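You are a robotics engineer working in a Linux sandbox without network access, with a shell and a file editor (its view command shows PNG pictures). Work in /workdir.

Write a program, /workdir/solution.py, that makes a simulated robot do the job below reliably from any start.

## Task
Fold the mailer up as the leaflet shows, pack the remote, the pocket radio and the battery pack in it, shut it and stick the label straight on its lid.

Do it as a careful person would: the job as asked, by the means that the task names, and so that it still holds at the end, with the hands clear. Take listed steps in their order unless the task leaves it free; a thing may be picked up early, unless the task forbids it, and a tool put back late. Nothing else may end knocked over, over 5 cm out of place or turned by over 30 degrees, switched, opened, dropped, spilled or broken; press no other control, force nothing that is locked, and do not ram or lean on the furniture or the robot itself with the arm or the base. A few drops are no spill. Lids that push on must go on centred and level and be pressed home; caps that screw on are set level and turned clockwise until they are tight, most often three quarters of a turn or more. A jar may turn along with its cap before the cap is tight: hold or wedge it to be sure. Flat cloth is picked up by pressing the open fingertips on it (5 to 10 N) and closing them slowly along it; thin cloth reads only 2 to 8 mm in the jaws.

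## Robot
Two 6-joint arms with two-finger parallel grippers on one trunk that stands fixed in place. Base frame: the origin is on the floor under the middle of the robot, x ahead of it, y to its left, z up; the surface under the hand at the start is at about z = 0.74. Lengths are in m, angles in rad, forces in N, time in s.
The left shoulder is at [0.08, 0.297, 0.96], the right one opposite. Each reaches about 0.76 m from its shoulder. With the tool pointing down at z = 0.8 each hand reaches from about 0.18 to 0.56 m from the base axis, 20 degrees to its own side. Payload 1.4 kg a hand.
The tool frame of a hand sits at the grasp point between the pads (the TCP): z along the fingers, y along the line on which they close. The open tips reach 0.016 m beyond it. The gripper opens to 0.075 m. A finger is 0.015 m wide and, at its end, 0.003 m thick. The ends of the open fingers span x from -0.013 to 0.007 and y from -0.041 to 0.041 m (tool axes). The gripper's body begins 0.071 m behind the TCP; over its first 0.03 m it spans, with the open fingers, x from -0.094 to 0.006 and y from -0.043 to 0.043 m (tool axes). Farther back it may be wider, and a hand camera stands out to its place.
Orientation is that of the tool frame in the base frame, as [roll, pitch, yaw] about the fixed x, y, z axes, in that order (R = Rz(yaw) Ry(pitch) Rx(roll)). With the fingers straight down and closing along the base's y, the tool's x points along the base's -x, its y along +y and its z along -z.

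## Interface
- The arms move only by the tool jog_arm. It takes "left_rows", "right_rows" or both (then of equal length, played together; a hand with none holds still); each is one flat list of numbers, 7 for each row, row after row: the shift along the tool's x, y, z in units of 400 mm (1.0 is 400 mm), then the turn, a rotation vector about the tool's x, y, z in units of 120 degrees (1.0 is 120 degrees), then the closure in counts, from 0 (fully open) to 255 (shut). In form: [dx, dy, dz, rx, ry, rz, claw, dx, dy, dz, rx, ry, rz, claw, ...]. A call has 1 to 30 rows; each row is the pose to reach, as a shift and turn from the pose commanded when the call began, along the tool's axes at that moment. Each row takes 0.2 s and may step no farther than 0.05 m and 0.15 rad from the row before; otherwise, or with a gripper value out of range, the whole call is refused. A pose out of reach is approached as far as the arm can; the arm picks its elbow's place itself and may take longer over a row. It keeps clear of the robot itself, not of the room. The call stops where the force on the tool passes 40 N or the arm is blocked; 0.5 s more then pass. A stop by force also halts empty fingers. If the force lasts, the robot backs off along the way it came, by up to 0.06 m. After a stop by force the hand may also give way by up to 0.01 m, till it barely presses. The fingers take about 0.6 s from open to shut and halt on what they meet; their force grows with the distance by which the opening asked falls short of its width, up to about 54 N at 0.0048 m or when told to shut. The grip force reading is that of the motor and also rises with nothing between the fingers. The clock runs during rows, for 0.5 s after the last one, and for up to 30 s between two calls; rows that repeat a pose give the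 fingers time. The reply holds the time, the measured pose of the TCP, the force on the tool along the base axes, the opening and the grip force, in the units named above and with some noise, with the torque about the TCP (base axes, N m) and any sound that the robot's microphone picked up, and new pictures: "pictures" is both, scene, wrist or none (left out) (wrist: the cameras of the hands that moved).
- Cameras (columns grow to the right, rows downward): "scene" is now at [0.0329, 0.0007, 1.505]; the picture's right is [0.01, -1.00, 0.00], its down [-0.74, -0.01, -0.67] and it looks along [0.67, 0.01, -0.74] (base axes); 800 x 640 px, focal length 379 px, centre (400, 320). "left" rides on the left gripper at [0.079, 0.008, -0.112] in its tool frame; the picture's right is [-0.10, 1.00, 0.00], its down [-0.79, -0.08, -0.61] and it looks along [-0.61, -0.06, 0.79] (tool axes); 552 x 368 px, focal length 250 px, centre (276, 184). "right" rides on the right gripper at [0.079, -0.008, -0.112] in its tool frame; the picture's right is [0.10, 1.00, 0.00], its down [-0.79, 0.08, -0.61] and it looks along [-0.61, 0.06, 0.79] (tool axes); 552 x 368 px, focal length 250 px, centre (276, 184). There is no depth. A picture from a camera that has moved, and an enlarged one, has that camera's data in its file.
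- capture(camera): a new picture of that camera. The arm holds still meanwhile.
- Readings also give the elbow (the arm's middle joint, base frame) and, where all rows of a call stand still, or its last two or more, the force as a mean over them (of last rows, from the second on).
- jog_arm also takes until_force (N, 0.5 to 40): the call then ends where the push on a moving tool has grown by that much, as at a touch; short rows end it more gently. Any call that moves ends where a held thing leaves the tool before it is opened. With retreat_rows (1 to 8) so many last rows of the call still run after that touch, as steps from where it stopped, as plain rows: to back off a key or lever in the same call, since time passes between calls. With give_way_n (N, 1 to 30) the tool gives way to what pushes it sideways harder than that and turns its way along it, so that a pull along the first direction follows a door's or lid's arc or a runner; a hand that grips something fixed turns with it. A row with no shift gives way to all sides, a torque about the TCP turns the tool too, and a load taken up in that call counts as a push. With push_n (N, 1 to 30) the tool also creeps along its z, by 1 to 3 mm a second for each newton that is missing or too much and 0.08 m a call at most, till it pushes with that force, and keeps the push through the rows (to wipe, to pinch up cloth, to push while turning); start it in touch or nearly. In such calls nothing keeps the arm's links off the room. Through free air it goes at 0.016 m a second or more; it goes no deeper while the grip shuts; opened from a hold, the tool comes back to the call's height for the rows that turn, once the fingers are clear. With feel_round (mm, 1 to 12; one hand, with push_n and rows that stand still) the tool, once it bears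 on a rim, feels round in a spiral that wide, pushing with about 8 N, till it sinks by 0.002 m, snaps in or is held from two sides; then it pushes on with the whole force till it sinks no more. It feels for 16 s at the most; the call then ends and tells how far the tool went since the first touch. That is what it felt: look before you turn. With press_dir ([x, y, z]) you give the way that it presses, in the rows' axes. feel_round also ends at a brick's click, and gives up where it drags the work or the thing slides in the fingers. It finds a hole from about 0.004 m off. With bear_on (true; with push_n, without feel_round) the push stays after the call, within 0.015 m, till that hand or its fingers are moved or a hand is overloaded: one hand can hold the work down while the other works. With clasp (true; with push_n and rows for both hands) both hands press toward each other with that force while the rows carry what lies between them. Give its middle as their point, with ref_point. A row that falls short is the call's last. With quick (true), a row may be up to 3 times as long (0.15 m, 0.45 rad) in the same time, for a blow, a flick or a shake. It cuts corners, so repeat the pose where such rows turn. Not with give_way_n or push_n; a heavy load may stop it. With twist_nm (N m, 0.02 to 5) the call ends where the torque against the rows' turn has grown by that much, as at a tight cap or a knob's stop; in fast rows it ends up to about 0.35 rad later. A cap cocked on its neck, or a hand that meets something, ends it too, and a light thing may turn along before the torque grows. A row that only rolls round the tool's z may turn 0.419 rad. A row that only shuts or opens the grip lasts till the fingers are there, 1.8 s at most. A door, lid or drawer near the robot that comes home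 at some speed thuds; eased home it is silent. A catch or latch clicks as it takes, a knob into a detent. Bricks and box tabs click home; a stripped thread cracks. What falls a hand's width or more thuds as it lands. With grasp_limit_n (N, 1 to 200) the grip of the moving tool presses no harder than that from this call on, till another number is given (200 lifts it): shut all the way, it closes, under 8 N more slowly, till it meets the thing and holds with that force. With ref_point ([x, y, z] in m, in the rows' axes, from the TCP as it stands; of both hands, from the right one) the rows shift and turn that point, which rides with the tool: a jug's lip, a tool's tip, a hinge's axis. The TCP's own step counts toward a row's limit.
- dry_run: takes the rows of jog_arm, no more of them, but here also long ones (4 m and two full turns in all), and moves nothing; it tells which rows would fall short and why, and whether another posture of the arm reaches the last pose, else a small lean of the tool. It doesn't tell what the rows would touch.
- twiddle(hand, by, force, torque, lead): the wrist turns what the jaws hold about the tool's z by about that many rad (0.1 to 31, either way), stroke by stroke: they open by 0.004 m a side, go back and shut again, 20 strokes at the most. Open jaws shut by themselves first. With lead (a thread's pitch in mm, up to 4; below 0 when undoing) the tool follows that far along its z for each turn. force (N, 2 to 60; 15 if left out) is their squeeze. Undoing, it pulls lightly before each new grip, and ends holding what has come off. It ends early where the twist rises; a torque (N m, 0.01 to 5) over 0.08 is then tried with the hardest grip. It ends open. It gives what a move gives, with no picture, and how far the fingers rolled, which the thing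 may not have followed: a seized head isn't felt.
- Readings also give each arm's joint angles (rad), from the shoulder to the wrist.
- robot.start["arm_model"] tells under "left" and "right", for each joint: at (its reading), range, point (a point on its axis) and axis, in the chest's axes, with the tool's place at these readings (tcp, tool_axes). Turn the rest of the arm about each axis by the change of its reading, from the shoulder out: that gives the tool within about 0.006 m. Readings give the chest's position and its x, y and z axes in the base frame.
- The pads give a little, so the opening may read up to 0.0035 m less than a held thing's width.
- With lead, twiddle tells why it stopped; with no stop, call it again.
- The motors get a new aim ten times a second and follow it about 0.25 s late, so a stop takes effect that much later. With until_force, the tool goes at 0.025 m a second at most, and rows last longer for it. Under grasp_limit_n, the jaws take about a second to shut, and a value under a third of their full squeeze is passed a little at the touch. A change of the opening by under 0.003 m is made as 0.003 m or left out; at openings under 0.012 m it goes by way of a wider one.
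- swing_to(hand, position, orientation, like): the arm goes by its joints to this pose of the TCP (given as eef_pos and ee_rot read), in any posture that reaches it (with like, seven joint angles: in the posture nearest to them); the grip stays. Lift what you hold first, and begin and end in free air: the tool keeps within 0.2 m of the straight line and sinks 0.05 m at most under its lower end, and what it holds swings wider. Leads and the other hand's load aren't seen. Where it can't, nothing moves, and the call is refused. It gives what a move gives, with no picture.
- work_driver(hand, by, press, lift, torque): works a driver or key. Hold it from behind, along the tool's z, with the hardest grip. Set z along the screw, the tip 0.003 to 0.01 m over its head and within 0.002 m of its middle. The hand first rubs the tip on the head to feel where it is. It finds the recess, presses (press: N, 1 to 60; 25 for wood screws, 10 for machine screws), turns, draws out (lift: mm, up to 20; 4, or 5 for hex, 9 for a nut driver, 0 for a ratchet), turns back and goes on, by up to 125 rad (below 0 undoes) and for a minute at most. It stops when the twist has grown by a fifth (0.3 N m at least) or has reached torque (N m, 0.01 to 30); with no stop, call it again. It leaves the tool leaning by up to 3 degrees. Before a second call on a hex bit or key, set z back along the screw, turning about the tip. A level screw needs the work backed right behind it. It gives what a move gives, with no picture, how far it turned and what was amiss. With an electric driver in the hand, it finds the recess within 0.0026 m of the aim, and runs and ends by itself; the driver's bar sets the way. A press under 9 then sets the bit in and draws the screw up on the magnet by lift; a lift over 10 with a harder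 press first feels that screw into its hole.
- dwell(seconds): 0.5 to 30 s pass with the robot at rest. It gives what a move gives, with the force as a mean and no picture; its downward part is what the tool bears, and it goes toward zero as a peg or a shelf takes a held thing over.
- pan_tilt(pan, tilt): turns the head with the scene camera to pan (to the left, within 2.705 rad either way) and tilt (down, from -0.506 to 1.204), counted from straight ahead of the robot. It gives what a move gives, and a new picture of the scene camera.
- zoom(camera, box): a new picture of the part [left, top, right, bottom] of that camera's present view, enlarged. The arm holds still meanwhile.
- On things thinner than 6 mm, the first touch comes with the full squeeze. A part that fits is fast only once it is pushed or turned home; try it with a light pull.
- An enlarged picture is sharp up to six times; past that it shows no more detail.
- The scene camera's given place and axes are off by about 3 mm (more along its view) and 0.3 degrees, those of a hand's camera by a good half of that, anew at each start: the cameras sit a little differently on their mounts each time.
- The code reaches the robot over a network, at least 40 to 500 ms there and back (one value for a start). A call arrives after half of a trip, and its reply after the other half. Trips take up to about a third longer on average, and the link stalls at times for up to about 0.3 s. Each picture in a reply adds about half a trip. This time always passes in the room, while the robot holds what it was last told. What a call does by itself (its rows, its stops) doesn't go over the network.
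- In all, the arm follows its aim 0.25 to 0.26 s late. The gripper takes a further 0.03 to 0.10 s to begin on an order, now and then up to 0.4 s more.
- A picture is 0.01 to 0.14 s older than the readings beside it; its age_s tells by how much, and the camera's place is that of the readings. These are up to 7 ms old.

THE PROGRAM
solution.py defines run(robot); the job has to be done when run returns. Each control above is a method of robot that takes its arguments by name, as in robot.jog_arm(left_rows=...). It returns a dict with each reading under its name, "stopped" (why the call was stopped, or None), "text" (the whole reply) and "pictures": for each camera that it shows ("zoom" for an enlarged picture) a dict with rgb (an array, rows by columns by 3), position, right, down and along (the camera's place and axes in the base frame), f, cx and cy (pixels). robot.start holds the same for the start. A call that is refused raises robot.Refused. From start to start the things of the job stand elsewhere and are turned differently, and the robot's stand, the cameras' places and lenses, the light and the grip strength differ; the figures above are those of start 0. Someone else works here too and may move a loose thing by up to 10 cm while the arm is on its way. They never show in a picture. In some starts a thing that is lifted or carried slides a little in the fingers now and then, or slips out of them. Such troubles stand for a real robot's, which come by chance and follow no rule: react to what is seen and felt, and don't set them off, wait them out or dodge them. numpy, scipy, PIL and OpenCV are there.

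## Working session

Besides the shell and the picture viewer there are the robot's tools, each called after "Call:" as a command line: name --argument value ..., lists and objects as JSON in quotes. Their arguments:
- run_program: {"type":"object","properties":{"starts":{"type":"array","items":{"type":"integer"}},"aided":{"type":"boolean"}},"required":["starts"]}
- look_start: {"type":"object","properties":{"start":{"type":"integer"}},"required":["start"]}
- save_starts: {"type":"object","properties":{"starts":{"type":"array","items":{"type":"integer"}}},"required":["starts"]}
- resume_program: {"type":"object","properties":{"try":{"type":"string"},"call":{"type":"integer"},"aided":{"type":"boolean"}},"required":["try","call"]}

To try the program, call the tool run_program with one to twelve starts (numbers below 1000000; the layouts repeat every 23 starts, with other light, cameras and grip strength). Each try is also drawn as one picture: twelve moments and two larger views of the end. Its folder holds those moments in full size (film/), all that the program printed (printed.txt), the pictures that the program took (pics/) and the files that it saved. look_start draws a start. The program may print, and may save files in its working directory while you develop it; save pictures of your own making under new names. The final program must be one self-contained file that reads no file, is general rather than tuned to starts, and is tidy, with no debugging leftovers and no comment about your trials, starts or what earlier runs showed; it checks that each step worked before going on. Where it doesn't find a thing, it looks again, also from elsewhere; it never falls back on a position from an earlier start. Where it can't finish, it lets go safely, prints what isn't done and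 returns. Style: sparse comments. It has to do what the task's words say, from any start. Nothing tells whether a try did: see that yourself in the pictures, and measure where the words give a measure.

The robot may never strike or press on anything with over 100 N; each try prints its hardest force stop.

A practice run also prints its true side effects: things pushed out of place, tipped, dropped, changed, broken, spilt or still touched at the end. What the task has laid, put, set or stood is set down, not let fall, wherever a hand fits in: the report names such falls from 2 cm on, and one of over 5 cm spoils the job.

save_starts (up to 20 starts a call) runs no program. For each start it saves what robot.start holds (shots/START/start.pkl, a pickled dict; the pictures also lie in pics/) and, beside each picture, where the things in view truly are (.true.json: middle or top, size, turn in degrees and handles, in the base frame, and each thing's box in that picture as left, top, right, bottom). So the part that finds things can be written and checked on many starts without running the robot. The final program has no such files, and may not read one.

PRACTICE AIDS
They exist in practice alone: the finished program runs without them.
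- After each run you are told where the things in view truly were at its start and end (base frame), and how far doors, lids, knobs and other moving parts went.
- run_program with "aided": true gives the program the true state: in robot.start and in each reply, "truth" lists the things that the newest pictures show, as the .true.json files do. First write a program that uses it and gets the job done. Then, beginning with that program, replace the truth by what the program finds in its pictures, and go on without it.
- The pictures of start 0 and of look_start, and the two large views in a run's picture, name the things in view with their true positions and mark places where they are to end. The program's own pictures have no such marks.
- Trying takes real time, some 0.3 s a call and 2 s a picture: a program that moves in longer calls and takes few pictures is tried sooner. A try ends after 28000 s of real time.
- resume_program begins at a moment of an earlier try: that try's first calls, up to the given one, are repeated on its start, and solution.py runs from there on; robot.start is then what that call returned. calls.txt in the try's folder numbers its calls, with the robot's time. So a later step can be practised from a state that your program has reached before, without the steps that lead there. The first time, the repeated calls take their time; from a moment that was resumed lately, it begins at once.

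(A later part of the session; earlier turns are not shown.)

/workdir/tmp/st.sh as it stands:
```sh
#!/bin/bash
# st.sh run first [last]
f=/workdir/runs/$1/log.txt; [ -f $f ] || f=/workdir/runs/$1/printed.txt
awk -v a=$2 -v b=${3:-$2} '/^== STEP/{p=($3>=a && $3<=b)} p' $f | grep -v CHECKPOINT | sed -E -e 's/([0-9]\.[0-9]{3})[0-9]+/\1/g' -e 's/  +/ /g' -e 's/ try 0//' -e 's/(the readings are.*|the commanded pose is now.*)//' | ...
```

```bash
cd /workdir; cat src/b_model.py | head -70; for d in runs/061_start* runs/062_start*; do n=$(basename $d); if grep -q "STEP 25" $d/log.txt; then echo "=== $n"; W=170 tmp/st.sh $n 25 | grep -E "choose the lid|lead 45|tuck|^[0-9]+ r \[|short|arrive" | grep -v "choose the tuck" | sed -E 's/trim \[[^]]*\] //; s/aim \[[^]]*\] //; s/F \[[^]]*\] //; s/\([-0-9 ]*\) //; s/^[0-9]+ //; s/choose the lid r/\nC/; s/room.*//; s/tuck //' | tr '\n' '|' | sed 's/|C/\nC/g; s/ |r/ r/g' | cut -c1-420 | head -4; echo; fi; done
```

```text
# ---------------------------------------------------------------- the mailer
CARD = 0.003


def mirrored(half):
    return half + [(-x, y) for x, y in half[::-1]]


def make_panels():
    """name: (parent, point on the crease, axis, outline), in the flat blank's frame (lid toward +y)."""
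    notch = [(10.2 * np.cos(a), -129.3 + 10.2 * np.sin(a)) for a in rad([75, 45, 20, 0])]
    round_ = [(65.5 + 22 * np.cos(a), 291 + 22 * np.sin(a)) for a in rad([0, 22, 45, 68, 90])]
    ear = [(100, 67.5), (157, 67.5), (160.4, 71), (160.4, 110.8), (134, 124.8), (100, 127.2)]
    wing = [(92.3, 131.4), (104.7, 134), (117.8, 142), (130, 155), (140, 170), (148, 184.5), (148, 227), (92.3, 246.7)]
    table = {
        'base': (None, (0, 0), (1, 0), mirrored([(103.2, -64), (103.2, 64)])),
        'front': ('base', (0, -64), (-1, 0), mirrored(notch + [(100, -129.3), (100, -64)])),
        'back': ('base', (0, 64), (1, 0), mirrored([(100, 64), (100, 129.2)])),
        'lid': ('back', (0, 129.2), (1, 0), mirrored([(92.3, 129.2), (92.3, 253.3)])),
        'flap': ('lid', (0, 253.3), (1, 0), mirrored([(87.5, 253.3)] + round_))}
    for side, s in (('L', -1), ('R', 1)):
        for name, parent, x, outline in (
                ('fear', 'front', 100, [(x, -y) for x, y in ear[::-1]]),
                ('bear', 'back', 100, ear),
                ('wing', 'lid', 92.3, wing),
                ('outer', 'base', 103.2, [(103.2, -65.5), (168.2, -65.5), (168.2, 65.5), (103.2, 65.5)]),
                ('top', 'outer' + side, 168.2, [(168.2, -61.5), (175, -61.4), (175, 61.4), (168.2, 61.5)]),
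                ('inner', 'top' + side, 175, [(175, -61.4), (238.6, -58.5), (238.6, 58.5), (175, 61.4)])):
            table[name + side] = (parent, (s * x, 0), (0, -s), [(s * a, b) for a, b in outline[::s]])
    return {n: (p, vec(*c, 500 * CARD) / 1000, vec(*a, 0), np.array(o) / 1000) for n, (p, c, a, o) in table.items()}


PANELS = make_panels()


def panel_frames(B, angles):
    F = {}
    for name, (parent, point, axis, _) in PANELS.items():
        F[name] = B if parent is None else F[parent] @ hinge(point, axis, rad(angles.get(name, 0.0)))
    return F


def inside(poly, P):
    a, b = poly, np.roll(poly, -1, 0)
    x, y = P[:, :1], P[:, 1:2]
    with np.errstate(divide='ignore', invalid='ignore'):
        cross = ((a[:, 1] > y) != (b[:, 1] > y)) & (x < a[:, 0] + (y - a[:, 1]) * (b[:, 0] - a[:, 0]) / (b[:, 1] - a[:, 1]))
    return cross.sum(1) % 2 == 1


def make_rims(step=0.005):
    """Per panel: points along its outline, their outward normals, and whether the rim is a cut edge."""
    rims = {}
    for name, (_, _, _, poly) in PANELS.items():
        P, N = [], []
        for a, b in zip(poly, np.roll(poly, -1, 0)):
            n = max(1, int(np.linalg.norm(b - a) / step))
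            P += [a + (b - a) * (i + 0.5) / n for i in range(n)]
            N += [unit([b[1] - a[1], a[0] - b[0]])] * n
        P, N = np.array(P), np.array(N)
        cut = ~np.any([inside(o[3], P + 0.001 * N) for o in PANELS.values()], 0)
        rims[name] = (np.c_[P, np.zeros(len(P))], np.c_[N, np.zeros(len(P))], cut)
    return rims


RIMS = make_rims()


=== 061_start25
 
C [0.0, 30.0, 0.0] |lead 45 64 l [-0 -62 147] flap=63 lid=44|48 78 l [-3 -68 126] flap=68 lid=53|r [0 48 82] |50 92 l [-4 -63 117] flap=84|r [2 46 80] |52 104 l [-5 -52 112] flap=106|r [3 45 80] |54 113 l [-4 -41 109] flap=127|r [3 45 79] |56 114 l [-4 -43 105] r [3 45 79] |62 113 l [-4 -50 92] flap=122 lid=62|r [3 44 77] |68 112 l [-5 -55 77] flap=117 lid=70|r [3 44 75] |73 108 l [-4 -58 67] flap=113 lid=75|r [3 44 

=== 061_start28
 
C [0.0, 30.0, 0.0] |lead 45 64 l [-0 -62 147] flap=60 lid=46|48 78 l [-2 -69 127] flap=63 lid=54|r [-0 45 82] |50 92 l [-2 -64 117] flap=82|r [0 43 81] |52 104 l [-3 -53 111] flap=106|r [-0 41 79] |54 113 l [-2 -43 108] flap=128|r [-0 41 79] |56 114 l [-3 -43 107] r [-0 41 79] |62 113 l [-2 -50 91] flap=125 lid=64|r [0 40 76] |68 112 l [-3 -54 77] flap=120 lid=71|r [1 39 74] |73 108 l [-3 -58 67] flap=116 lid=76|r [2

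=== 061_start30
 
C [0.0, 30.0, 0.0] |lead 45 64 l [-1 -62 148] lid=44|48 78 l [-3 -69 127] flap=67 lid=53|r [-2 50 80] |50 92 l [-3 -61 117] flap=87|r [-2 48 78] |52 104 l [-3 -48 115] flap=110|r [-3 46 77] |54 113 l [-3 -38 113] flap=128 lid=50|r [-3 47 77] |56 114 l [-3 -41 109] lid=53|r [-3 46 77] |62 113 l [-3 -50 91] flap=121 lid=62|r [-2 45 74] |68 112 l [-3 -56 76] flap=116 lid=70 wingR=89|r [-2 45 72] |73 108 l [-3 -59 66] fl

=== 061_start32
 
C [0.0, 30.0, 0.0] |lead 45 64 l [-0 -62 147] flap=64 lid=44|48 78 l [-2 -67 128] flap=69 lid=51|r [-1 50 81] |50 92 l [-2 -60 118] flap=89|r [-0 49 79] |52 104 l [-2 -51 114] flap=106|r [-0 48 79] |54 113 l [-2 -41 112] flap=124|r [-0 48 78] |56 114 l [-2 -43 107] r [0 48 77] |62 113 l [-4 -49 90] flap=120 lid=57|r [1 48 76] |68 112 l [-4 -53 78] flap=117 lid=62|r [1 48 75] |73 108 l [-4 -58 66] flap=112 lid=68|r [1

=== 061_start35
 
C [0.0, 30.0, 0.0] |lead 45 64 l [-1 -62 147] flap=66 lid=43 wingR=88|48 78 l [-4 -69 127] flap=70 lid=52|r [-1 50 79] |50 92 l [-4 -61 117] flap=90|r [-1 49 78] |52 104 l [-5 -51 114] flap=107|r [-1 47 76] |54 113 l [-5 -39 113] flap=126 lid=49|r [-1 48 76] |56 114 l [-6 -42 107] r [-1 48 76] |62 113 l [-9 -50 89] flap=119 lid=52|r [-1 48 75] |68 112 l [-7 -50 84] lid=41 flap=69|r [-1 55 72] |73 108 l [-7 -54 66] li
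C [0.0, 30.0, 0.0] |lead 45 64 l [-5 -60 148] flap=81 lid=36 wingR=87|48 78 l [-7 -62 129] flap=91 lid=40|r [-4 50 82] |50 92 l [-10 -53 122] flap=102|r [-4 50 80] |52 104 l [-10 -48 118] flap=110|r [-5 50 77] |54 113 l [-9 -40 116] flap=120|r [-5 51 75] | 
C [0.0, 30.0, 0.0] |lead 45 64 l [-4 -61 147] flap=83 lid=33|48 78 l [-7 -62 129] flap=89 lid=42|r [-3 45 86] |50 92 l [-10 -55 120] flap=100|r [-3 43 84] |52 104 l [-12 -51 114] flap=109 lid=55|r [-3 39 80] |54 113 l [-13 -48 106] flap=123 lid=59|r [-3 38 79] |56 114 l [-13 -49 100] lid=62|r [-2 38 78] |62 113 l [-12 -52 90] lid=67|r [-2 37 76] |68 112 l [-13 -54 78] lid=74|r [-2 37 74] |73 108 l [-12 -56 66] lid=78

=== 061_start38
 
C [0.0, 30.0, 0.0] |lead 45 64 l [1 -62 148] flap=61 lid=44|48 78 l [-1 -70 125] flap=64 lid=54|r [-3 47 81] |50 92 l [-2 -64 116] flap=82|r [-2 46 80] |52 104 l [-3 -53 111] flap=103|r [-2 44 79] |54 113 l [-4 -42 109] flap=124|r [-2 44 78] |56 114 l [-4 -43 107] r [-2 44 78] |62 113 l [-3 -49 92] flap=120 lid=62|r [-1 43 76] |68 112 l [-4 -55 76] flap=115 lid=70|r [-0 43 73] |73 108 l [-3 -58 66] flap=110 lid=75|r 

=== 062_start50
 
C [0.0, 30.0, 0.0] |lead 45 64 l [-1 -62 147] flap=61 lid=45|48 78 l [-4 -70 125] flap=64 lid=55|r [0 43 84] |50 92 l [-9 -64 115] flap=68 lid=62|r [1 40 81] |52 104 l [-9 -28 129] lid=86 wingR=89 flap=46|r [2 25 70] |54 113 l [-11 -37 113] r [2 25 69] |56 114 l [-10 -49 102] r [2 26 70] |62 113 l [-8 -52 92] r [3 27 69] |68 112 l [-6 -54 78] r [3 27 69] |73 108 l [-3 -50 76] flap=42|r [3 29 69] |shut the lid: 29 deg
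C [0.0, 30.0, 0.0] |59 78 l [-9 -64 106] lid=75|r [2 38 76] |59 92 l [-12 -56 104] lid=86|r [3 35 71] |59 104 l [-11 -52 103] r [3 34 70] |59 113 l [-9 -48 102] r [4 34 69] |59 114 l [-8 -52 94] flap=45|r [4 34 69] |62 113 l [-9 -54 85] r [4 34 69] |68 112 l [-6 -55 77] r [5 35 69] |73 108 l [-1 -52 76] flap=41|r [5 36 69] |shut the lid: 29 degrees short| 
C [0.0, 30.0, 0.0] |59 78 l [-9 -65 105] lid=76|r [1 37 77] |59 92 l [-10 -57 104] lid=86|r [2 35 71] |59 104 l [-10 -52 101] flap=46|r [3 34 70] |59 113 l [-9 -50 100] r [3 33 69] |59 114 l [-9 -53 94] r [3 33 69] |62 113 l [-8 -54 86] r [3 34 69] |68 112 l [-5 -55 77] flap=43|r [3 35 69] |73 108 l [-0 -52 75] r [4 35 69] | ! 506 jog_arm ['left hand out of reach, approached as far as the arm can: row 6 (row 6: the a

=== 062_start56
 
C [-10.0, 38.0, 0.0] |lead 45 64 l [0 -63 146] flap=61 lid=45|48 78 l [-1 -67 128] flap=67 lid=52|r [-2 46 84] |50 92 l [-1 -60 120] flap=87|r [-2 45 83] |52 104 l [-10 -41 114] lid=80 flap=50|r [-1 39 73] |54 113 l [-12 -29 116] lid=86|r [-0 38 71] |56 114 l [-13 -45 102] r [-0 38 71] |62 113 l [-10 -49 90] r [-0 39 71] |68 112 l [-9 -51 77] r [-0 39 71] |73 108 l [-4 -49 75] flap=44|r [1 40 71] |shut the lid: 30 de
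C [-10.0, 38.0, 0.0] |58 78 l [-11 -63 105] lid=76|r [0 36 79] |58 92 l [-13 -55 105] lid=86|r [0 34 73] |58 104 l [-13 -52 102] flap=47|r [2 33 71] |58 113 l [-11 -48 100] r [2 33 71] |58 114 l [-11 -47 94] r [2 33 71] |62 113 l [-8 -51 85] r [2 34 71] |68 112 l [-7 -53 75] r [2 34 71] |73 108 l [-2 -49 74] flap=43|r [2 35 71] |shut the lid: 30 degrees short| 
C [-10.0, 38.0, 0.0] |58 78 l [-11 -62 106] lid=75|r [-1 38 78] |58 92 l [-12 -56 104] lid=86|r [0 36 73] |58 104 l [-13 -52 103] r [1 35 71] |58 113 l [-12 -49 99] r [1 35 71] |58 114 l [-11 -48 93] r [1 35 71] |62 113 l [-9 -50 85] r [1 35 71] |68 112 l [-6 -52 76] flap=46|r [1 36 71] |73 108 l [0 -49 74] flap=42|r [2 37 71] |shut the lid: 30 degrees short| 

=== 062_start57
 
C [0.0, 30.0, 0.0] |lead 45 64 l [-1 -62 148] flap=60 lid=45|48 78 l [-3 -69 125] flap=66 lid=54|r [1 45 82] |50 92 l [-6 -64 115] flap=80|r [1 44 80] |52 104 l [-7 -55 110] flap=99 lid=58|r [1 41 79] |54 113 l [-7 -47 105] flap=123|r [2 41 78] |56 114 l [-7 -45 103] flap=127|r [2 41 77] |62 113 l [-7 -46 94] lid=63|r [2 42 77] |68 112 l [-7 -51 80] flap=124 lid=70|r [3 41 75] |73 108 l [-6 -57 68] flap=114 lid=76|r 

=== 062_start60
 
C [0.0, 46.0, 0.0] |lead 45 64 l [-2 -61 149] flap=63 lid=43|48 78 l [-3 -67 126] flap=71 lid=51|r [0 46 84] |50 92 l [-3 -59 118] flap=90|r [0 47 82] |52 104 l [-4 -48 113] flap=110|r [0 46 81] |54 113 l [-4 -42 111] flap=123|r [0 48 79] |56 114 l [-9 -45 99] r [1 48 78] |62 113 l [-15 -48 88] flap=120|r [2 51 76] |68 112 l [-19 -50 79] lid=31 flap=67|r [6 51 68] |73 108 l [-17 -57 66] r [9 52 68] | ! 467 jog_arm ['
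C [0.0, 20.0, 180.0] |lead 45 64 l [-5 -63 148] lid=40|48 78 l [-6 -62 126] flap=86 lid=45|r [-0 46 84] |50 92 l [-10 -54 118] flap=98 lid=49|r [0 46 81] |52 104 l [-11 -52 110] flap=105 lid=53|r [0 44 78] |54 113 l [-11 -48 105] flap=115|r [0 43 78] |56 114 l [-11 -50 100] lid=57|r [0 43 77] |62 113 l [-11 -53 87] lid=64|r [1 42 76] |68 112 l [-12 -55 74] lid=70|r [1 42 73] |73 108 l [-12 -59 66] flap=110 lid=74|r [

=== 062_start63
 
C [0.0, 30.0, 0.0] |lead 45 64 l [-1 -63 146] flap=65 lid=44 wingR=88|48 78 l [-4 -70 125] flap=69 lid=52|r [-2 45 83] |50 92 l [-4 -62 117] flap=86|r [-3 46 80] |52 104 l [-6 -49 114] flap=109|r [-3 45 80] |54 113 l [-6 -40 112] flap=125|r [-3 45 78] |56 114 l [-6 -41 107] r [-3 45 78] |62 113 l [-9 -46 94] flap=99 lid=40|r [-3 54 75] |68 112 l [-7 -50 83] lid=29 flap=68|r [4 44 67] |73 108 l [-6 -56 65] r [4 45 67]
C [0.0, 30.0, 0.0] |lead 45 64 l [-4 -60 148] flap=75 lid=38|48 78 l [-8 -61 128] flap=86 lid=44 wingR=88|r [-1 47 86] |50 92 l [-10 -56 121] flap=98|r [-0 46 83] |52 104 l [-10 -51 115] flap=108|r [-1 46 80] |54 113 l [-11 -43 109] flap=122 lid=50|r [-1 46 77] |56 114 l [-9 -46 105] r [-1 47 77] |62 113 l [-7 -50 92] flap=118|r [-1 50 75] |68 112 l [-6 -51 82] lid=30 flap=74|r [5 49 67] |73 108 l [-6 -57 64] r [6 50
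C [0.0, 30.0, 0.0] |lead 45 64 l [-4 -62 146] flap=74 lid=40 wingR=88|48 78 l [-6 -63 127] flap=84 lid=45|r [-3 46 85] |50 92 l [-8 -56 120] flap=97|r [-2 46 83] |52 104 l [-9 -50 115] flap=107|r [-3 45 81] |54 113 l [-9 -46 108] flap=118 lid=52|r [-2 45 78] |56 114 l [-9 -47 103] r [-2 45 78] |62 113 l [-8 -52 91] lid=56|r [-2 46 77] |68 112 l [-7 -55 77] flap=115 lid=61|r [-2 46 75] |73 108 l [-4 -58 67] lid=66|r [

=== 062_start64
 
C [0.0, 38.0, 0.0] |lead 45 64 l [-1 -62 147] lid=44|48 78 l [-3 -67 129] flap=66 lid=52|r [-2 47 83] |50 92 l [-4 -61 117] flap=86|r [-2 46 82] |52 104 l [-4 -51 111] flap=108|r [-2 44 81] |54 113 l [-4 -43 110] flap=122|r [-2 45 80] |56 114 l [-4 -44 105] lid=55|r [-2 45 79] |62 113 l [-4 -50 91] lid=62|r [-1 47 76] |68 112 l [-8 -53 77] flap=117|r [0 50 74] |73 108 l [-11 -54 66] lid=44 flap=69|r [1 57 72] |shut t
C [-10.0, 46.0, 0.0] |lead 45 64 l [-5 -60 148] lid=43|48 78 l [-6 -61 129] flap=79 lid=48|r [-2 50 83] |50 92 l [-7 -53 120] flap=97|r [-2 51 81] |52 104 l [-7 -49 115] flap=108|r [-1 49 79] |54 113 l [-8 -45 108] flap=117 lid=52|r [-1 49 78] |56 114 l [-8 -47 103] lid=55|r [-1 50 77] |62 113 l [-11 -49 91] r [-0 54 75] |68 112 l [-11 -51 79] flap=104 lid=49|r [1 55 75] |73 108 l [-11 -56 67] lid=35 flap=68|r [5 52 
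C [0.0, 38.0, 0.0] |lead 45 64 l [-4 -61 147] flap=62 lid=45|48 78 l [-7 -63 129] flap=68 lid=53|r [-2 46 85] |50 92 l [-7 -57 119] flap=88|r [-1 44 82] |52 104 l [-8 -54 110] flap=103 lid=58|r [-2 42 80] |54 113 l [-9 -46 106] flap=125|r [-1 43 79] |56 114 l [-8 -46 103] flap=128|r [-2 44 78] |62 113 l [-8 -46 96] r [-2 47 76] |68 112 l [-8 -48 83] flap=122|r [-0 52 74] |73 108 l [-9 -55 68] lid=49 flap=85|r [0 55 7

=== 062_start65
 
C [-10.0, 46.0, 0.0] |lead 45 64 l [-2 -61 147] flap=60 lid=45|48 78 l [-4 -69 126] flap=64 lid=53|r [-2 46 84] |50 92 l [-5 -61 117] flap=85|r [-2 45 83] |52 104 l [-5 -48 110] flap=112|r [-2 44 81] |54 113 l [-5 -41 110] flap=125|r [-2 45 79] |56 114 l [-5 -44 104] r [-2 45 79] |62 113 l [-5 -51 91] flap=119 lid=62|r [-1 49 75] |68 112 l [-10 -51 78] flap=89 lid=46|r [2 55 73] |73 108 l [-12 -52 67] flap=68|r [3 57
C [0.0, 38.0, 0.0] |lead 45 64 l [-5 -61 148] flap=64 lid=44|48 78 l [-7 -64 129] flap=73 lid=50|r [-1 44 84] |50 92 l [-8 -57 118] flap=93|r [-1 43 83] |52 104 l [-10 -52 110] flap=106 lid=57|r [-1 41 80] |54 113 l [-11 -46 107] flap=123|r [-1 41 80] |56 114 l [-11 -47 103] lid=60|r [-2 41 79] |62 113 l [-11 -51 91] lid=66|r [-1 40 76] |68 112 l [-11 -55 77] flap=119 lid=73|r [-1 40 74] |73 108 l [-10 -57 67] flap=1

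=== 062_start66
 
C [0.0, 30.0, 0.0] |lead 45 64 l [-0 -62 148] lid=43|48 78 l [-2 -69 126] flap=69 lid=52|r [0 45 84] |50 92 l [-2 -62 117] flap=88|r [0 45 81] |52 104 l [-5 -52 110] flap=107|r [0 43 79] |54 113 l [-5 -42 109] flap=127|r [0 43 79] |56 114 l [-5 -42 107] r [0 43 78] |62 113 l [-5 -49 92] flap=124 lid=62|r [0 42 76] |68 112 l [-5 -54 76] flap=120 lid=70|r [1 42 74] |73 108 l [-5 -57 67] flap=115 lid=75|r [2 42 72] |

=== 062_start67
 
C [0.0, 30.0, 0.0] |lead 45 64 l [-1 -63 148] flap=62 lid=44|48 78 l [-3 -68 127] flap=68 lid=51|r [-0 47 84] |50 92 l [-4 -62 117] flap=86|r [-0 46 81] |52 104 l [-5 -53 112] flap=103|r [-0 45 80] |54 113 l [-5 -41 110] flap=125|r [-0 45 80] |56 114 l [-5 -43 105] lid=54|r [-0 45 79] |62 113 l [-5 -49 93] flap=121 lid=60|r [0 44 78] |68 112 l [-4 -54 77] flap=118 lid=69 wingR=89|r [1 44 75] |73 108 l [-5 -57 67] fla
```

```bash
cd /workdir; sed -n 1,377p src/c_robot.py | grep -n "def " ; sed -n '/def steer/,/^    def [a-z]*(/p' src/c_robot.py; sed -n '/def pressing/,/^    def [a-z]*(/p' src/c_robot.py
```

```text
16:def claw_for(gap):
20:def gap_for(claw):
24:def tool_at(tip, along, x_hint):
31:def heading(azimuth, tilt):
37:def shifted(T, d):
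41:def touching(T, normal):
46:def hand_hulls(gap):
48:    def slabs(*cuts):
76:def hand_balls(gap):
81:def balls_at(T, points, radius):
85:def gap_to_balls(A, B):
92:def gap_to_blocks(A, blocks):
108:    def __init__(self, start, hand):
122:    def read(self, reply):
127:    def stand(self, e):
130:    def true(self, q, e=None):
134:    def joints_for(self, T, seed=EASY, margin=0.02):
139:    def posture(self, T):
146:    def checked(self, q, miss):
151:    def jacobian(self, q, point):
155:    def pressing(self, T, force, point=None):
163:    def trimmed(self, T, force):
169:    def balls(self, q, gap):
178:    def slack(self, q):
183:    def now(self):
187:    def aim(self):
191:    def tip(self):
194:    def calibrate(self):
198:        def misfit(x):
215:    def __init__(self, robot):
223:    def call(self, name, **args):
233:    def odd(self, name):
238:    def swing(self, arm, q):
248:    def turn_head(self, target):
254:    def overview(self, points=None, margin=0.1):
267:    def hand_view(self, arm, reply=None):
273:    def play(self, plans, pictures='none', heed_slips=False, **options):
309:    def move(self, ways, speed=0.15, rest=0, **options):
329:    def glide(self, routes, **options):
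347:    def travel(self, goals, **options):
355:    def wait(self, seconds):
358:    def grip(self, claws, **options):
361:    def steer(self, goals, gain=0.8, others=None, **options):
367:    def settle(self, goals, within=0.001, tries=3):
    def steer(self, goals, gain=0.8, others=None, **options):
        """Move hands to their (pose, force); what the fingertips then lack is added to their next aims. The gain may be a matrix."""
        self.move({**{a: a.trimmed(T, force) for a, (T, force) in goals.items()}, **(others or {})}, **options)
        for arm, (T, _) in goals.items():
            arm.trim = np.clip(arm.trim + np.dot(gain, apply(T, [0, 0, TIP]) - arm.tip), -0.025, 0.025)

    def settle(self, goals, within=0.001, tries=3):
    def pressing(self, T, force, point=None):
        """The aim with which the soft joints hold the tool at T while it exerts this force."""
        q = self.joints_for(T, self.aim_q)[0]
        give = self.jacobian(q, apply(T, [0, 0, TIP]) if point is None else point).T @ force / STIFFNESS
        # An aim too far from the hand would count as a blocked arm.
        give /= max(1, *np.divide(apart(self.true(q), self.true(q + give)), (0.105, 0.32)))
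        return self.true(np.clip(q + give, self.chain.range[:, 0] + 0.025, self.chain.range[:, 1] - 0.025))

    def trimmed(self, T, force):
```

```bash
cd /workdir; W=190 tmp/st.sh 062_start63 25 | grep -vE "lead|tuck (48|50|52|54|56|58|59)" | grep -vE "^[0-9]+ r .*xx" | awk 'NR<62' | cut -c1-190 | grep -vE " r \[" ; cat tmp/c10.py; sed -n 273,372p src/c_robot.py
```

```text
== STEP 25 shut the lid
530 LOOK78 share 0.96 at [398 49 -91] moved [-0 -1 -0] err [-0 -0 -0] | 
 choose the tuck flap l [0.0, 30.0, 0.0] room 13 slack 0.33
544 tuck 62 113 trim [-22 0 -17] l [-9 -46 94] aim [-7 -40 102] F [-1 1 1] (398 49 -91) flap=99 lid=40
545 tuck 68 112 trim [-25 1 -24] l [-7 -50 83] aim [-5 -49 85] F [-1 3 6] (382 48 -92) lid=29 flap=68
546 tuck 73 108 trim [-25 1 -25] l [-6 -56 65] aim [-4 -55 67] F [-0 1 2] (382 48 -92) 
548 over l [7 -26 118] aim [-0 -16 119] F [2 -3 4] (382 48 -92) flap=141 wingR=85
551 home l [-18 -61 42] aim [-23 -61 41] F [-2 -3 2] (382 49 -93) lid=35 flap=119
555 LOOK79 share 0.97 at [398 42 -99] moved [-0 -7 -8] err [-0 -1 -0] lid:23/nan flap:56/nan | 
shut the lid: 63 degrees short
559 clamped 0.002 l [-53 -64 38] aim [-52 -64 40] F [-0 -1 3] (400 44 -100) lid=23 flap=74
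561 LOOK80 share 0.91 at [400 43 -99] moved [2 1 -0] err [-0 -1 1] flap:56/74 | 
563 carried l [-53 -69 35] aim [-83 -96 4] F [-2 -4 20] (387 49 -90) 
564 LOOK81 share 0.88 at [387 48 -90] moved [-3 -2 -0] err [-0 -1 -0] flap:56/74 | 
570 LOOK82 share 0.96 at [387 48 -90] moved [-0 0 0] err [-0 -1 -0] | 
 choose the tuck flap l [0.0, 30.0, 0.0] room 13 slack 0.32
584 tuck 62 113 trim [-23 0 -16] l [-7 -50 92] aim [-7 -45 99] F [1 -1 5] (387 49 -90) flap=118
585 tuck 68 112 trim [-25 0 -23] l [-6 -51 82] aim [-5 -50 84] F [-2 -1 4] (376 48 -91) lid=30 flap=74
586 tuck 73 108 trim [-25 0 -24] l [-6 -57 64] aim [-4 -56 67] F [-0 1 4] (376 48 -91) 
shut the lid: the left hand did not arrive
599 LOOK83 share 0.96 at [342 46 -106] moved [-44 -3 -15] err [-1 -0 0] lid:24/nan flap:54/54 | topL=83 wingR=85 flap=54
602 clamped 0.002 l [-51 -66 39] aim [-52 -64 40] F [-0 1 0] (343 47 -106) innerL=96 lid=22 flap=69
604 LOOK84 share 0.90 at [343 46 -106] moved [1 0 0] err [-0 -1 0] flap:55/69 | 
606 carried l [-53 -69 36] aim [-84 -93 4] F [-4 2 20] (388 50 -91) 
607 LOOK85 share 0.95 at [387 50 -91] moved [-3 0 -1] err [-1 0 0] | 
613 LOOK86 share 0.95 at [388 50 -91] moved [0 -1 -0] err [-0 -0 0] | 
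 choose the tuck flap l [0.0, 30.0, 0.0] room 12 slack 0.31
627 tuck 62 113 trim [-22 0 -17] l [-8 -52 91] aim [-6 -45 98] F [-0 -1 3] (388 50 -91) lid=56
628 tuck 68 112 trim [-24 0 -21] l [-7 -55 77] aim [-5 -50 83] F [1 -1 5] (388 50 -91) flap=115 lid=61
629 tuck 73 108 trim [-25 0 -25] l [-4 -58 67] aim [-4 -55 68] F [-4 -1 6] (388 50 -91) lid=66
 ! 631 jog_arm ['left hand out of reach, approached as far as the arm can: row 7 (row 7: the arm would meet the other arm; short by 0.038 m and 0.07 rad)']
shut the lid: the left hand did not arrive
643 LOOK87 share 0.95 at [381 50 -91] moved [-7 0 0] err [-0 0 0] lid:40/nan flap:62/nan | 
 choose the tuck flap l [-8.0, 30.0, 0.0] room 12 slack 0.37
exec(open('tmp/lib.py').read())
for run,ns in (('061_start35',range(556,561)),('061_start38',None)):
    L=logof(run); job=load(run,26); a=job.right
    if ns is None:
        n=max(i for i in L if L[i]['stopped'] and 'force' in L[i]['stopped']); ns=range(n-3,n+2)
    for i in ns:
        if i not in L: continue
        e=L[i]; q=e['right']['q']
        print(i,e['name'],q.round(2),e['right']['aim_q'].round(2),_f(apply(inv(job.B)@a.true(q),[0,0,TIP])*1e3),e['right']['F'],(e['stopped'] or '')[:40])
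    def play(self, plans, pictures='none', heed_slips=False, **options):
        """Run rows given per arm as lists of (joint angles, claw)."""
        count, self.moved = max(len(p) for p in plans.values()), tuple(a.hand for a in plans)
        size = -(-count // -(-count // 30))
        for first in range(0, count, size):
            args = {}
            for arm, plan in plans.items():
                rows, origin = [], inv(arm.order)
                for i in range(first, min(count, first + size)):
                    q, arm.claw = plan[min(i, len(plan) - 1)]
                    arm.lead = np.clip(arm.lead + (q - arm.aim_q) / 0.004, -1, 1)
                    arm.aim_q, arm.order = q, arm.chain.frames(q + LAG * arm.lead)[0]
                    D = origin @ arm.order
                    rows += [*(D[:3, 3] / 0.4), *(rotvec(D[:3, :3]) / rad(120)), arm.claw]
                args[arm.hand + '_rows'] = [float(r) for r in rows]
            reply = self.call('jog_arm', pictures=pictures if first + size >= count else 'none', **args, **options)
            if reply['stopped']:
                aims = {a: [(a.aim_q, a.claw)] for a in self.arms}
                for arm in self.arms:
                    arm.aim_q, arm.order, arm.lead, arm.adrift = arm.q, arm.chain.frames(arm.q)[0], np.zeros(6), False
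                if 'held thing left' not in reply['stopped']:
                    self.aims = {a.hand: aim for a, aim in aims.items() if a not in plans}
                    raise Trouble('a hand met something')
                if heed_slips:
                    return reply
                row = first + int(reply['stopped'].split()[3])
                rest = {a: p[min(row, len(p) - 1):] for a, p in plans.items()}
                self.glide({**aims, **{a: p[:1] for a, p in rest.items()}})
                return self.play(rest, pictures, **options)
            short = [a for a in plans if a.hand + ' hand out of reach' in reply['text']]
            for arm in short:
                self.swing(arm, arm.q)
            if short:
                break
        return reply

    def move(self, ways, speed=0.15, rest=0, **options):
        """Move along straight pieces. ways: per arm a list of poses, or of (pose, claw); the lists run in step."""
        ways = {a: [w if isinstance(w, tuple) else (w, None) for w in (way if isinstance(way, list) else [way])]
                for a, way in ways.items()}
        plans = {a: [(a.aim_q, a.claw)] for a in ways}
        for k in range(max(len(w) for w in ways.values())):
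            legs, n = {}, 1
            for arm, way in ways.items():
                q, claw = plans[arm][-1]
                here = arm.true(q)
                goal, new = way[k] if k < len(way) else (here, None)
                d, a = apart(here, goal)
                n = max(n, int(np.ceil(max(d / (0.2 * speed), a / min(0.11, 1.3 * speed)) - 1e-6)))
                legs[arm] = here, goal, claw, claw if new is None else new
            for arm, (here, goal, claw, new) in legs.items():
                for i in range(1, n + 1):
                    q = arm.checked(*arm.joints_for(blend(here, goal, i / n), plans[arm][-1][0]))
                    plans[arm].append((q, claw + (new - claw) * i / n))
        return self.play({a: p[1:] + [p[-1]] * rest for a, p in plans.items()}, **options)

    def glide(self, routes, **options):
        """Move by the joints. routes: per arm a list of (posture, claw)."""
        plans = {}
        for arm, route in routes.items():
            plan = [(arm.aim_q, arm.claw)]
            for goal, claw in route:
                n = max(1, int(abs(claw - plan[-1][1]) / 80))
                while True:
                    Q = np.linspace(plan[-1][0], goal, n + 1)
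                    T = arm.true(Q)
                    worst = max(max(np.divide(apart(A, B), (0.04, 0.12))) for A, B in zip(T, T[1:]))
                    if worst <= 1:
                        break
                    n = max(n + 1, int(n * worst))
                plan += list(zip(Q, np.linspace(plan[-1][1], claw, n + 1)))[1:]
            plans[arm] = plan[1:]
        return self.play(plans, **options)

    def travel(self, goals, **options):
        """Move by the joints, through free air."""
        routes = {}
        for arm, goal in goals.items():
            goal, claw = goal if isinstance(goal, tuple) else (goal, arm.claw)
            routes[arm] = [(arm.posture(goal), claw)]
        return self.glide(routes, **options)

    def wait(self, seconds):
        self.call('dwell', seconds=seconds)

    def grip(self, claws, **options):
        return self.play({a: [(a.aim_q, c)] for a, c in claws.items()}, **options)

    def steer(self, goals, gain=0.8, others=None, **options):
        """Move hands to their (pose, force); what the fingertips then lack is added to their next aims. The gain may be a matrix."""
        self.move({**{a: a.trimmed(T, force) for a, (T, force) in goals.items()}, **(others or {})}, **options)
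        for arm, (T, _) in goals.items():
            arm.trim = np.clip(arm.trim + np.dot(gain, apply(T, [0, 0, TIP]) - arm.tip), -0.025, 0.025)

    def settle(self, goals, within=0.001, tries=3):
        """Trim the aim until the hands are at their goals."""
        for _ in range(tries):
            ways = {}
            for arm, goal in goals.items():
                e = apply(goal, [0, 0, TIP]) - arm.tip
```

```bash
cd /workdir; cp -r src tmp/src_v8; cat src/j_label.py; W=200 tmp/st.sh 062_start64 24 | head -20; W=200 tmp/st.sh 062_start64 25 | grep -E "LOOK|carried"; W=220 tmp/st.sh 062_start64 26 | head -20; grep -A12 "STEP 0" runs/062_start64/log.txt | cut -c1-200
```

```text
# ---------------------------------------------------------------- the label
LABEL = vec(0.076, 0.114)
NIP = 0.012
# How much deeper the label gets into the fingers as they shut on it.
CREEP = 0.009
LID_TOP = 0.0675


def tab_pose(F, turn, flip, pitch, back=0):
    """The pose that holds the free end of a label lying at F, bent up by `pitch`; the fingers lie at `turn` to its length."""
    along = vec(-sin(turn), cos(turn), 0)
    tip = pose(rot([-rad(pitch), 0, 0]), (0.024 * np.clip(turn / 60, -1, 1), NIP - LABEL[1] / 2, 0))
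    return F @ tip @ tool_at(-back * along, along, flip * np.cross(UP, along))


def scoop(job, F, grip, pitch):
    """Rows that bring the lower finger under the label's free end, lift that end and shut on it."""
    below = NIP * sin(pitch) / cos(pitch) + 0.005
    gap = (below + 0.008) / cos(pitch)
    return [(shifted(by_finger(job, tab_pose(F, *grip, pitch, back), g, (0, 0, -1)), z * UP - short * F[:3, 1]), claw_for(g))
            for back, short, z, g in ((0.04, 0.008, -below, gap), (0, 0.022, -below, gap), (0, 0, -below, gap), (0, 0, 0.002, gap), (0, 0, 0.002, 0))]


def label_goal(job):
    return job.B @ pose(p=(0.02, 0.003, LID_TOP))


def lowered(job, grip, pitch, slope, above=0):
    """The held label's far end is over its place while the label slopes down to it."""
    free = LABEL[1] - NIP
    return tab_pose(label_goal(job) @ pose(p=(0, CREEP + free * (1 - cos(slope)), free * sin(slope) + above)), *grip, pitch)


def label_grip(job, F):
    def stroke(turn, flip, taking, laying):
        return ([T for T, _ in scoop(job, F, (turn, flip), taking)[:3:2]] + [lowered(job, (turn, flip), laying, *s) for s in ((laying + 14, 0.04), (2, 0.01))]
                + [shifted(lowered(job, (turn, flip), laying, 2, 0.01), job.way(0, -0.038, 0))])
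    (turn, flip, taking, laying), _ = choose(job, job.right, stroke, ((0, 15, -15, 30, -30, 45), (-1, 1), (40, 30, 50, 58), (25, 32, 40, 48, 56)),
                                             [{'lid': 90, 'flap': 90}] * 5, 0.02, name='the label', skip=['lid', 'flap'], least=-0.008)
    return (turn, flip), taking, laying


def take_label(job, F, grip, pitch):
    bot, arm = job.bot, job.right
    rows = scoop(job, F, grip, pitch)
    view = bot.hand_view(arm, go(job, arm, *rows[0], pictures='wrist'))
    seen = job.spot(view, 'label', F[:3, 3])
    audit_thing(job, view, 'label', seen)
    if seen is not None and np.linalg.norm(seen[:3, 3] - F[:3, 3]) > 0.02:
        raise Trouble('the label has moved')
    bot.move({arm: rows[1:3]}, speed=0.06)
    bot.settle({arm: rows[2][0]}, 0.0015)
    bot.move({arm: rows[3]}, speed=0.03)
    bot.move({arm: rows[4]}, speed=0.015, rest=3, grasp_limit_n=200)
    lab(job, 'shut', F)
    free = LABEL[1] - NIP
    bot.move({arm: [tab_pose(F @ pose(p=(0, free * (1 - cos(a)), free * sin(a) + h)), *grip, pitch) for a, h in ((15, 0), (30, 0), (pitch + 10, 0), (pitch + 10, 0.03))]}, speed=0.06)
    lab(job, 'peeled', F)


def lay_label(job, grip, pitch):
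    bot, left, right = job.bot, job.left, job.right
    hanging = pitch + 14
    label = balls_at(inv(tab_pose(np.eye(4), *grip, 0)), [(x, y, 0) for x in (-0.025, 0.025) for y in (-0.015, 0.015, 0.045)], 0.016)
    go_laden(job, right, lowered(job, grip, pitch, hanging, 0.04), label)
    bot.move({right: lowered(job, grip, pitch, hanging, 0.012)}, speed=0.1)
    lab(job, 'hover')
    bot.move({right: [lowered(job, grip, pitch, slope) for slope in (hanging, 0.6 * hanging, 10, 2)]}, speed=0.04)
    swept = right.balls(np.array([right.q, right.posture(shifted(right.now, job.way(0, -0.038, 0.004)))]), 0.02)
    hold_down(job, left, (-20,), (25, 35), (180, 165, 195), swept, [{}], z=LID_TOP * 1000, force=10)
    bot.move({right: (by_finger(job, lowered(job, grip, pitch, 3), 0.014, (0, 0, -1)), claw_for(0.014))}, speed=0.03, rest=3)
    bot.move({right: [shifted(right.aim, job.way(0, -out, 0.1 * out)) for out in (0.008, 0.038)]}, speed=0.04)
    lab(job, 'out')
    let_go(job, left)


def label_on_lid(job):
    job.free_view()
    job.look()
    view = job.bot.overview(corners(job.B, job.angles), 0.3)
    seen = job.spot(view, 'label', job.B[:3, 3], TABLE + LID_TOP)
    audit_thing(job, view, 'label', seen)
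    return seen is not None and apart(seen, label_goal(job))[0] < 0.04


def stick_label(job):
    if job.tries and label_on_lid(job):
        return
    job.free_view()
    F = job.search('label')
    grip, taking, laying = label_grip(job, F)
    take_label(job, F, grip, taking)
    lay_label(job, grip, laying)
    if not label_on_lid(job):
        raise Trouble('the label is not on the lid')


def press_label(job):
    """Dab the label down, along its middle and then along its edges."""
    arm = job.right

    def tip(y, z, force=0):
        return arm.pressing(touching(inward(job, arm, (20, y, LID_TOP * 1000 + z), 90, 24, 0), -UP), -force * UP)
    for gap, ys in ((0, range(13, -53, -13)), (0, (26, 39, 52)), (0.052, range(52, -53, -26))):
        go(job, arm, tip(ys[0], 15), claw_for(gap))
        for y in ys:
            job.bot.move({arm: [tip(y, 7), tip(y, 0), tip(y, 0, 6), tip(y, 0, 6.1), tip(y, 0), tip(y, 9)]}, speed=0.07)
        lab(job, 'dabbed')
    if not label_on_lid(job):
        raise Trouble('the label is not on the lid')
== STEP 24 turn the box for the label
 choose the label r [30.0, 1.0, 50.0, 32.0] room -14 slack 0.06 stand:-14@4/arm5 wall:-12@0/arm7 outerR:-3@3/fin10 topR:-2@3/fin10
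 choose the label r [15.0, 1.0, 50.0, 40.0] room 15 slack 0.15
481 carried l [-55 -69 35] aim [-97 -90 1] F [-3 -1 19] (386 46 -76) 
482 LOOK69 share 0.94 at [387 48 -76] moved [-3 -2 -1] err [1 2 -0] | 
487 LOOK70 share 0.94 at [387 48 -76] moved [-0 -1 0] err [1 2 0] | 
515 LOOK71 share 0.96 at [394 49 -87] moved [7 2 -11] err [2 2 0] lid:29/nan flap:54/nan | 
520 LOOK72 share 0.73 at [409 43 -87] moved [16 -7 -1] err [1 2 -0] flap:57/72 | 
522 carried l [-52 -74 45] aim [-104 -105 2] F [-6 1 21] (384 46 -75) lid=25 flap=62
523 LOOK73 share 0.93 at [385 48 -74] moved [-5 -2 1] err [1 2 1] | 
528 LOOK74 share 0.94 at [384 48 -74] moved [-0 -0 0] err [1 2 -0] | 
553 LOOK75 share 0.94 at [387 50 -80] moved [2 2 -6] err [2 2 0] lid:29/nan flap:40/nan | 
580 LOOK76 share 0.95 at [393 54 -91] moved [7 4 -11] err [1 2 -0] lid:31/nan flap:57/nan | 
606 LOOK77 share 0.95 at [395 53 -91] moved [1 -1 0] err [1 2 -0] lid:90/nan flap:90/nan | 
== STEP 26 stick the label on
607 THING78 label [358 -504 101] true [356 -506 815 -78 0] 
 choose the label r [30.0, 1.0, 50.0, 32.0] room -14 slack 0.04 stand:-14@4/arm5 wall:-12@0/arm7 outerR:-3@3/fin10 topR:-2@3/fin10
stick the label on: the right hand has no room at the label
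608 LOOK79 share 0.96 at [395 53 -91] moved [0 0 0] err [1 2 -0] | 
609 LOOK80 share 0.96 at [395 53 -91] moved [0 0 0] err [1 2 -0] | 
610 THING81 label None true [356 -506 815 -78 0] 
611 THING82 label [358 -504 101] true [356 -506 815 -78 0] 
 choose the label r [30.0, 1.0, 50.0, 32.0] room -14 slack 0.04 stand:-14@4/arm5 wall:-12@0/arm7 outerR:-3@3/fin10 topR:-2@3/fin10
stick the label on: the right hand has no room at the label
612 LOOK83 share 0.96 at [395 53 -91] moved [0 0 0] err [1 2 -0] | 
613 LOOK84 share 0.96 at [395 53 -91] moved [0 0 0] err [1 2 -0] | 
614 THING85 label None true [356 -506 815 -78 0] 
615 THING86 label [358 -504 101] true [356 -506 815 -78 0] 
 choose the label r [30.0, 1.0, 50.0, 32.0] room -14 slack 0.04 stand:-14@4/arm5 wall:-12@0/arm7 outerR:-3@3/fin10 topR:-2@3/fin10
stick the label on: the right hand has no room at the label
616 LOOK87 share 0.96 at [395 53 -91] moved [0 0 -0] err [1 2 -0] | 
617 LOOK88 share 0.96 at [395 53 -91] moved [0 -0 -0] err [1 2 -0] | 
618 THING89 label None true [356 -506 815 -78 0] 
619 THING90 label [358 -504 101] true [356 -506 815 -78 0] 
== STEP 0 find the things
blank [ 0.454  -0.0736  0.74  ] -135.07767957075862 fix [-0.003   0.0005  0.0051] [-0.1234  0.0327 -0.0001] 0.9801980198019802
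5 THING0 label [358 -504 101] true [356 -506 815 -78 0] 
6 THING1 remote [332 256 85] true [331 254 748 85 0] 
7 THING2 radio [322 118 91] true [321 115 749 -89 0] 
8 THING3 battery pack [466 252 49] true [465 249 748 -41 0] 
left 8 2 rms 0.6183670884473581 base [ 10.1889 -15.486   -1.2683  -0.9185   1.2644  -0.4719] [ 0.0207  0.0931  0.7398 -0.6252  0.8352  0.7866] cam [-1.6251  0.0296  3.5498]
18 LOOK4 try 0 share 0.86  at [455 -74 -135] moved [1 -0 0] err [2 2 -0]  | 
right 8 2 rms 0.8037228431461174 base [-6.7632 -4.6693 -7.9516 -1.2988  0.884   0.2008] [-0.1265  0.0563  0.2574 -0.5244 -1.2324  1.4799] cam [0.3276 0.2719 1.087 ]
28 LOOK5 try 0 share 0.85  at [455 -74 -135] moved [1 -0 -0] err [2 2 -0]  | 
CHECKPOINT 1 call 28 clock 72.8 real 159
== STEP 1 lay the mailer straight
places [0.3876 0.    ] [0.39 0.  ] [0.39 0.06] [0.39 0.05]
```

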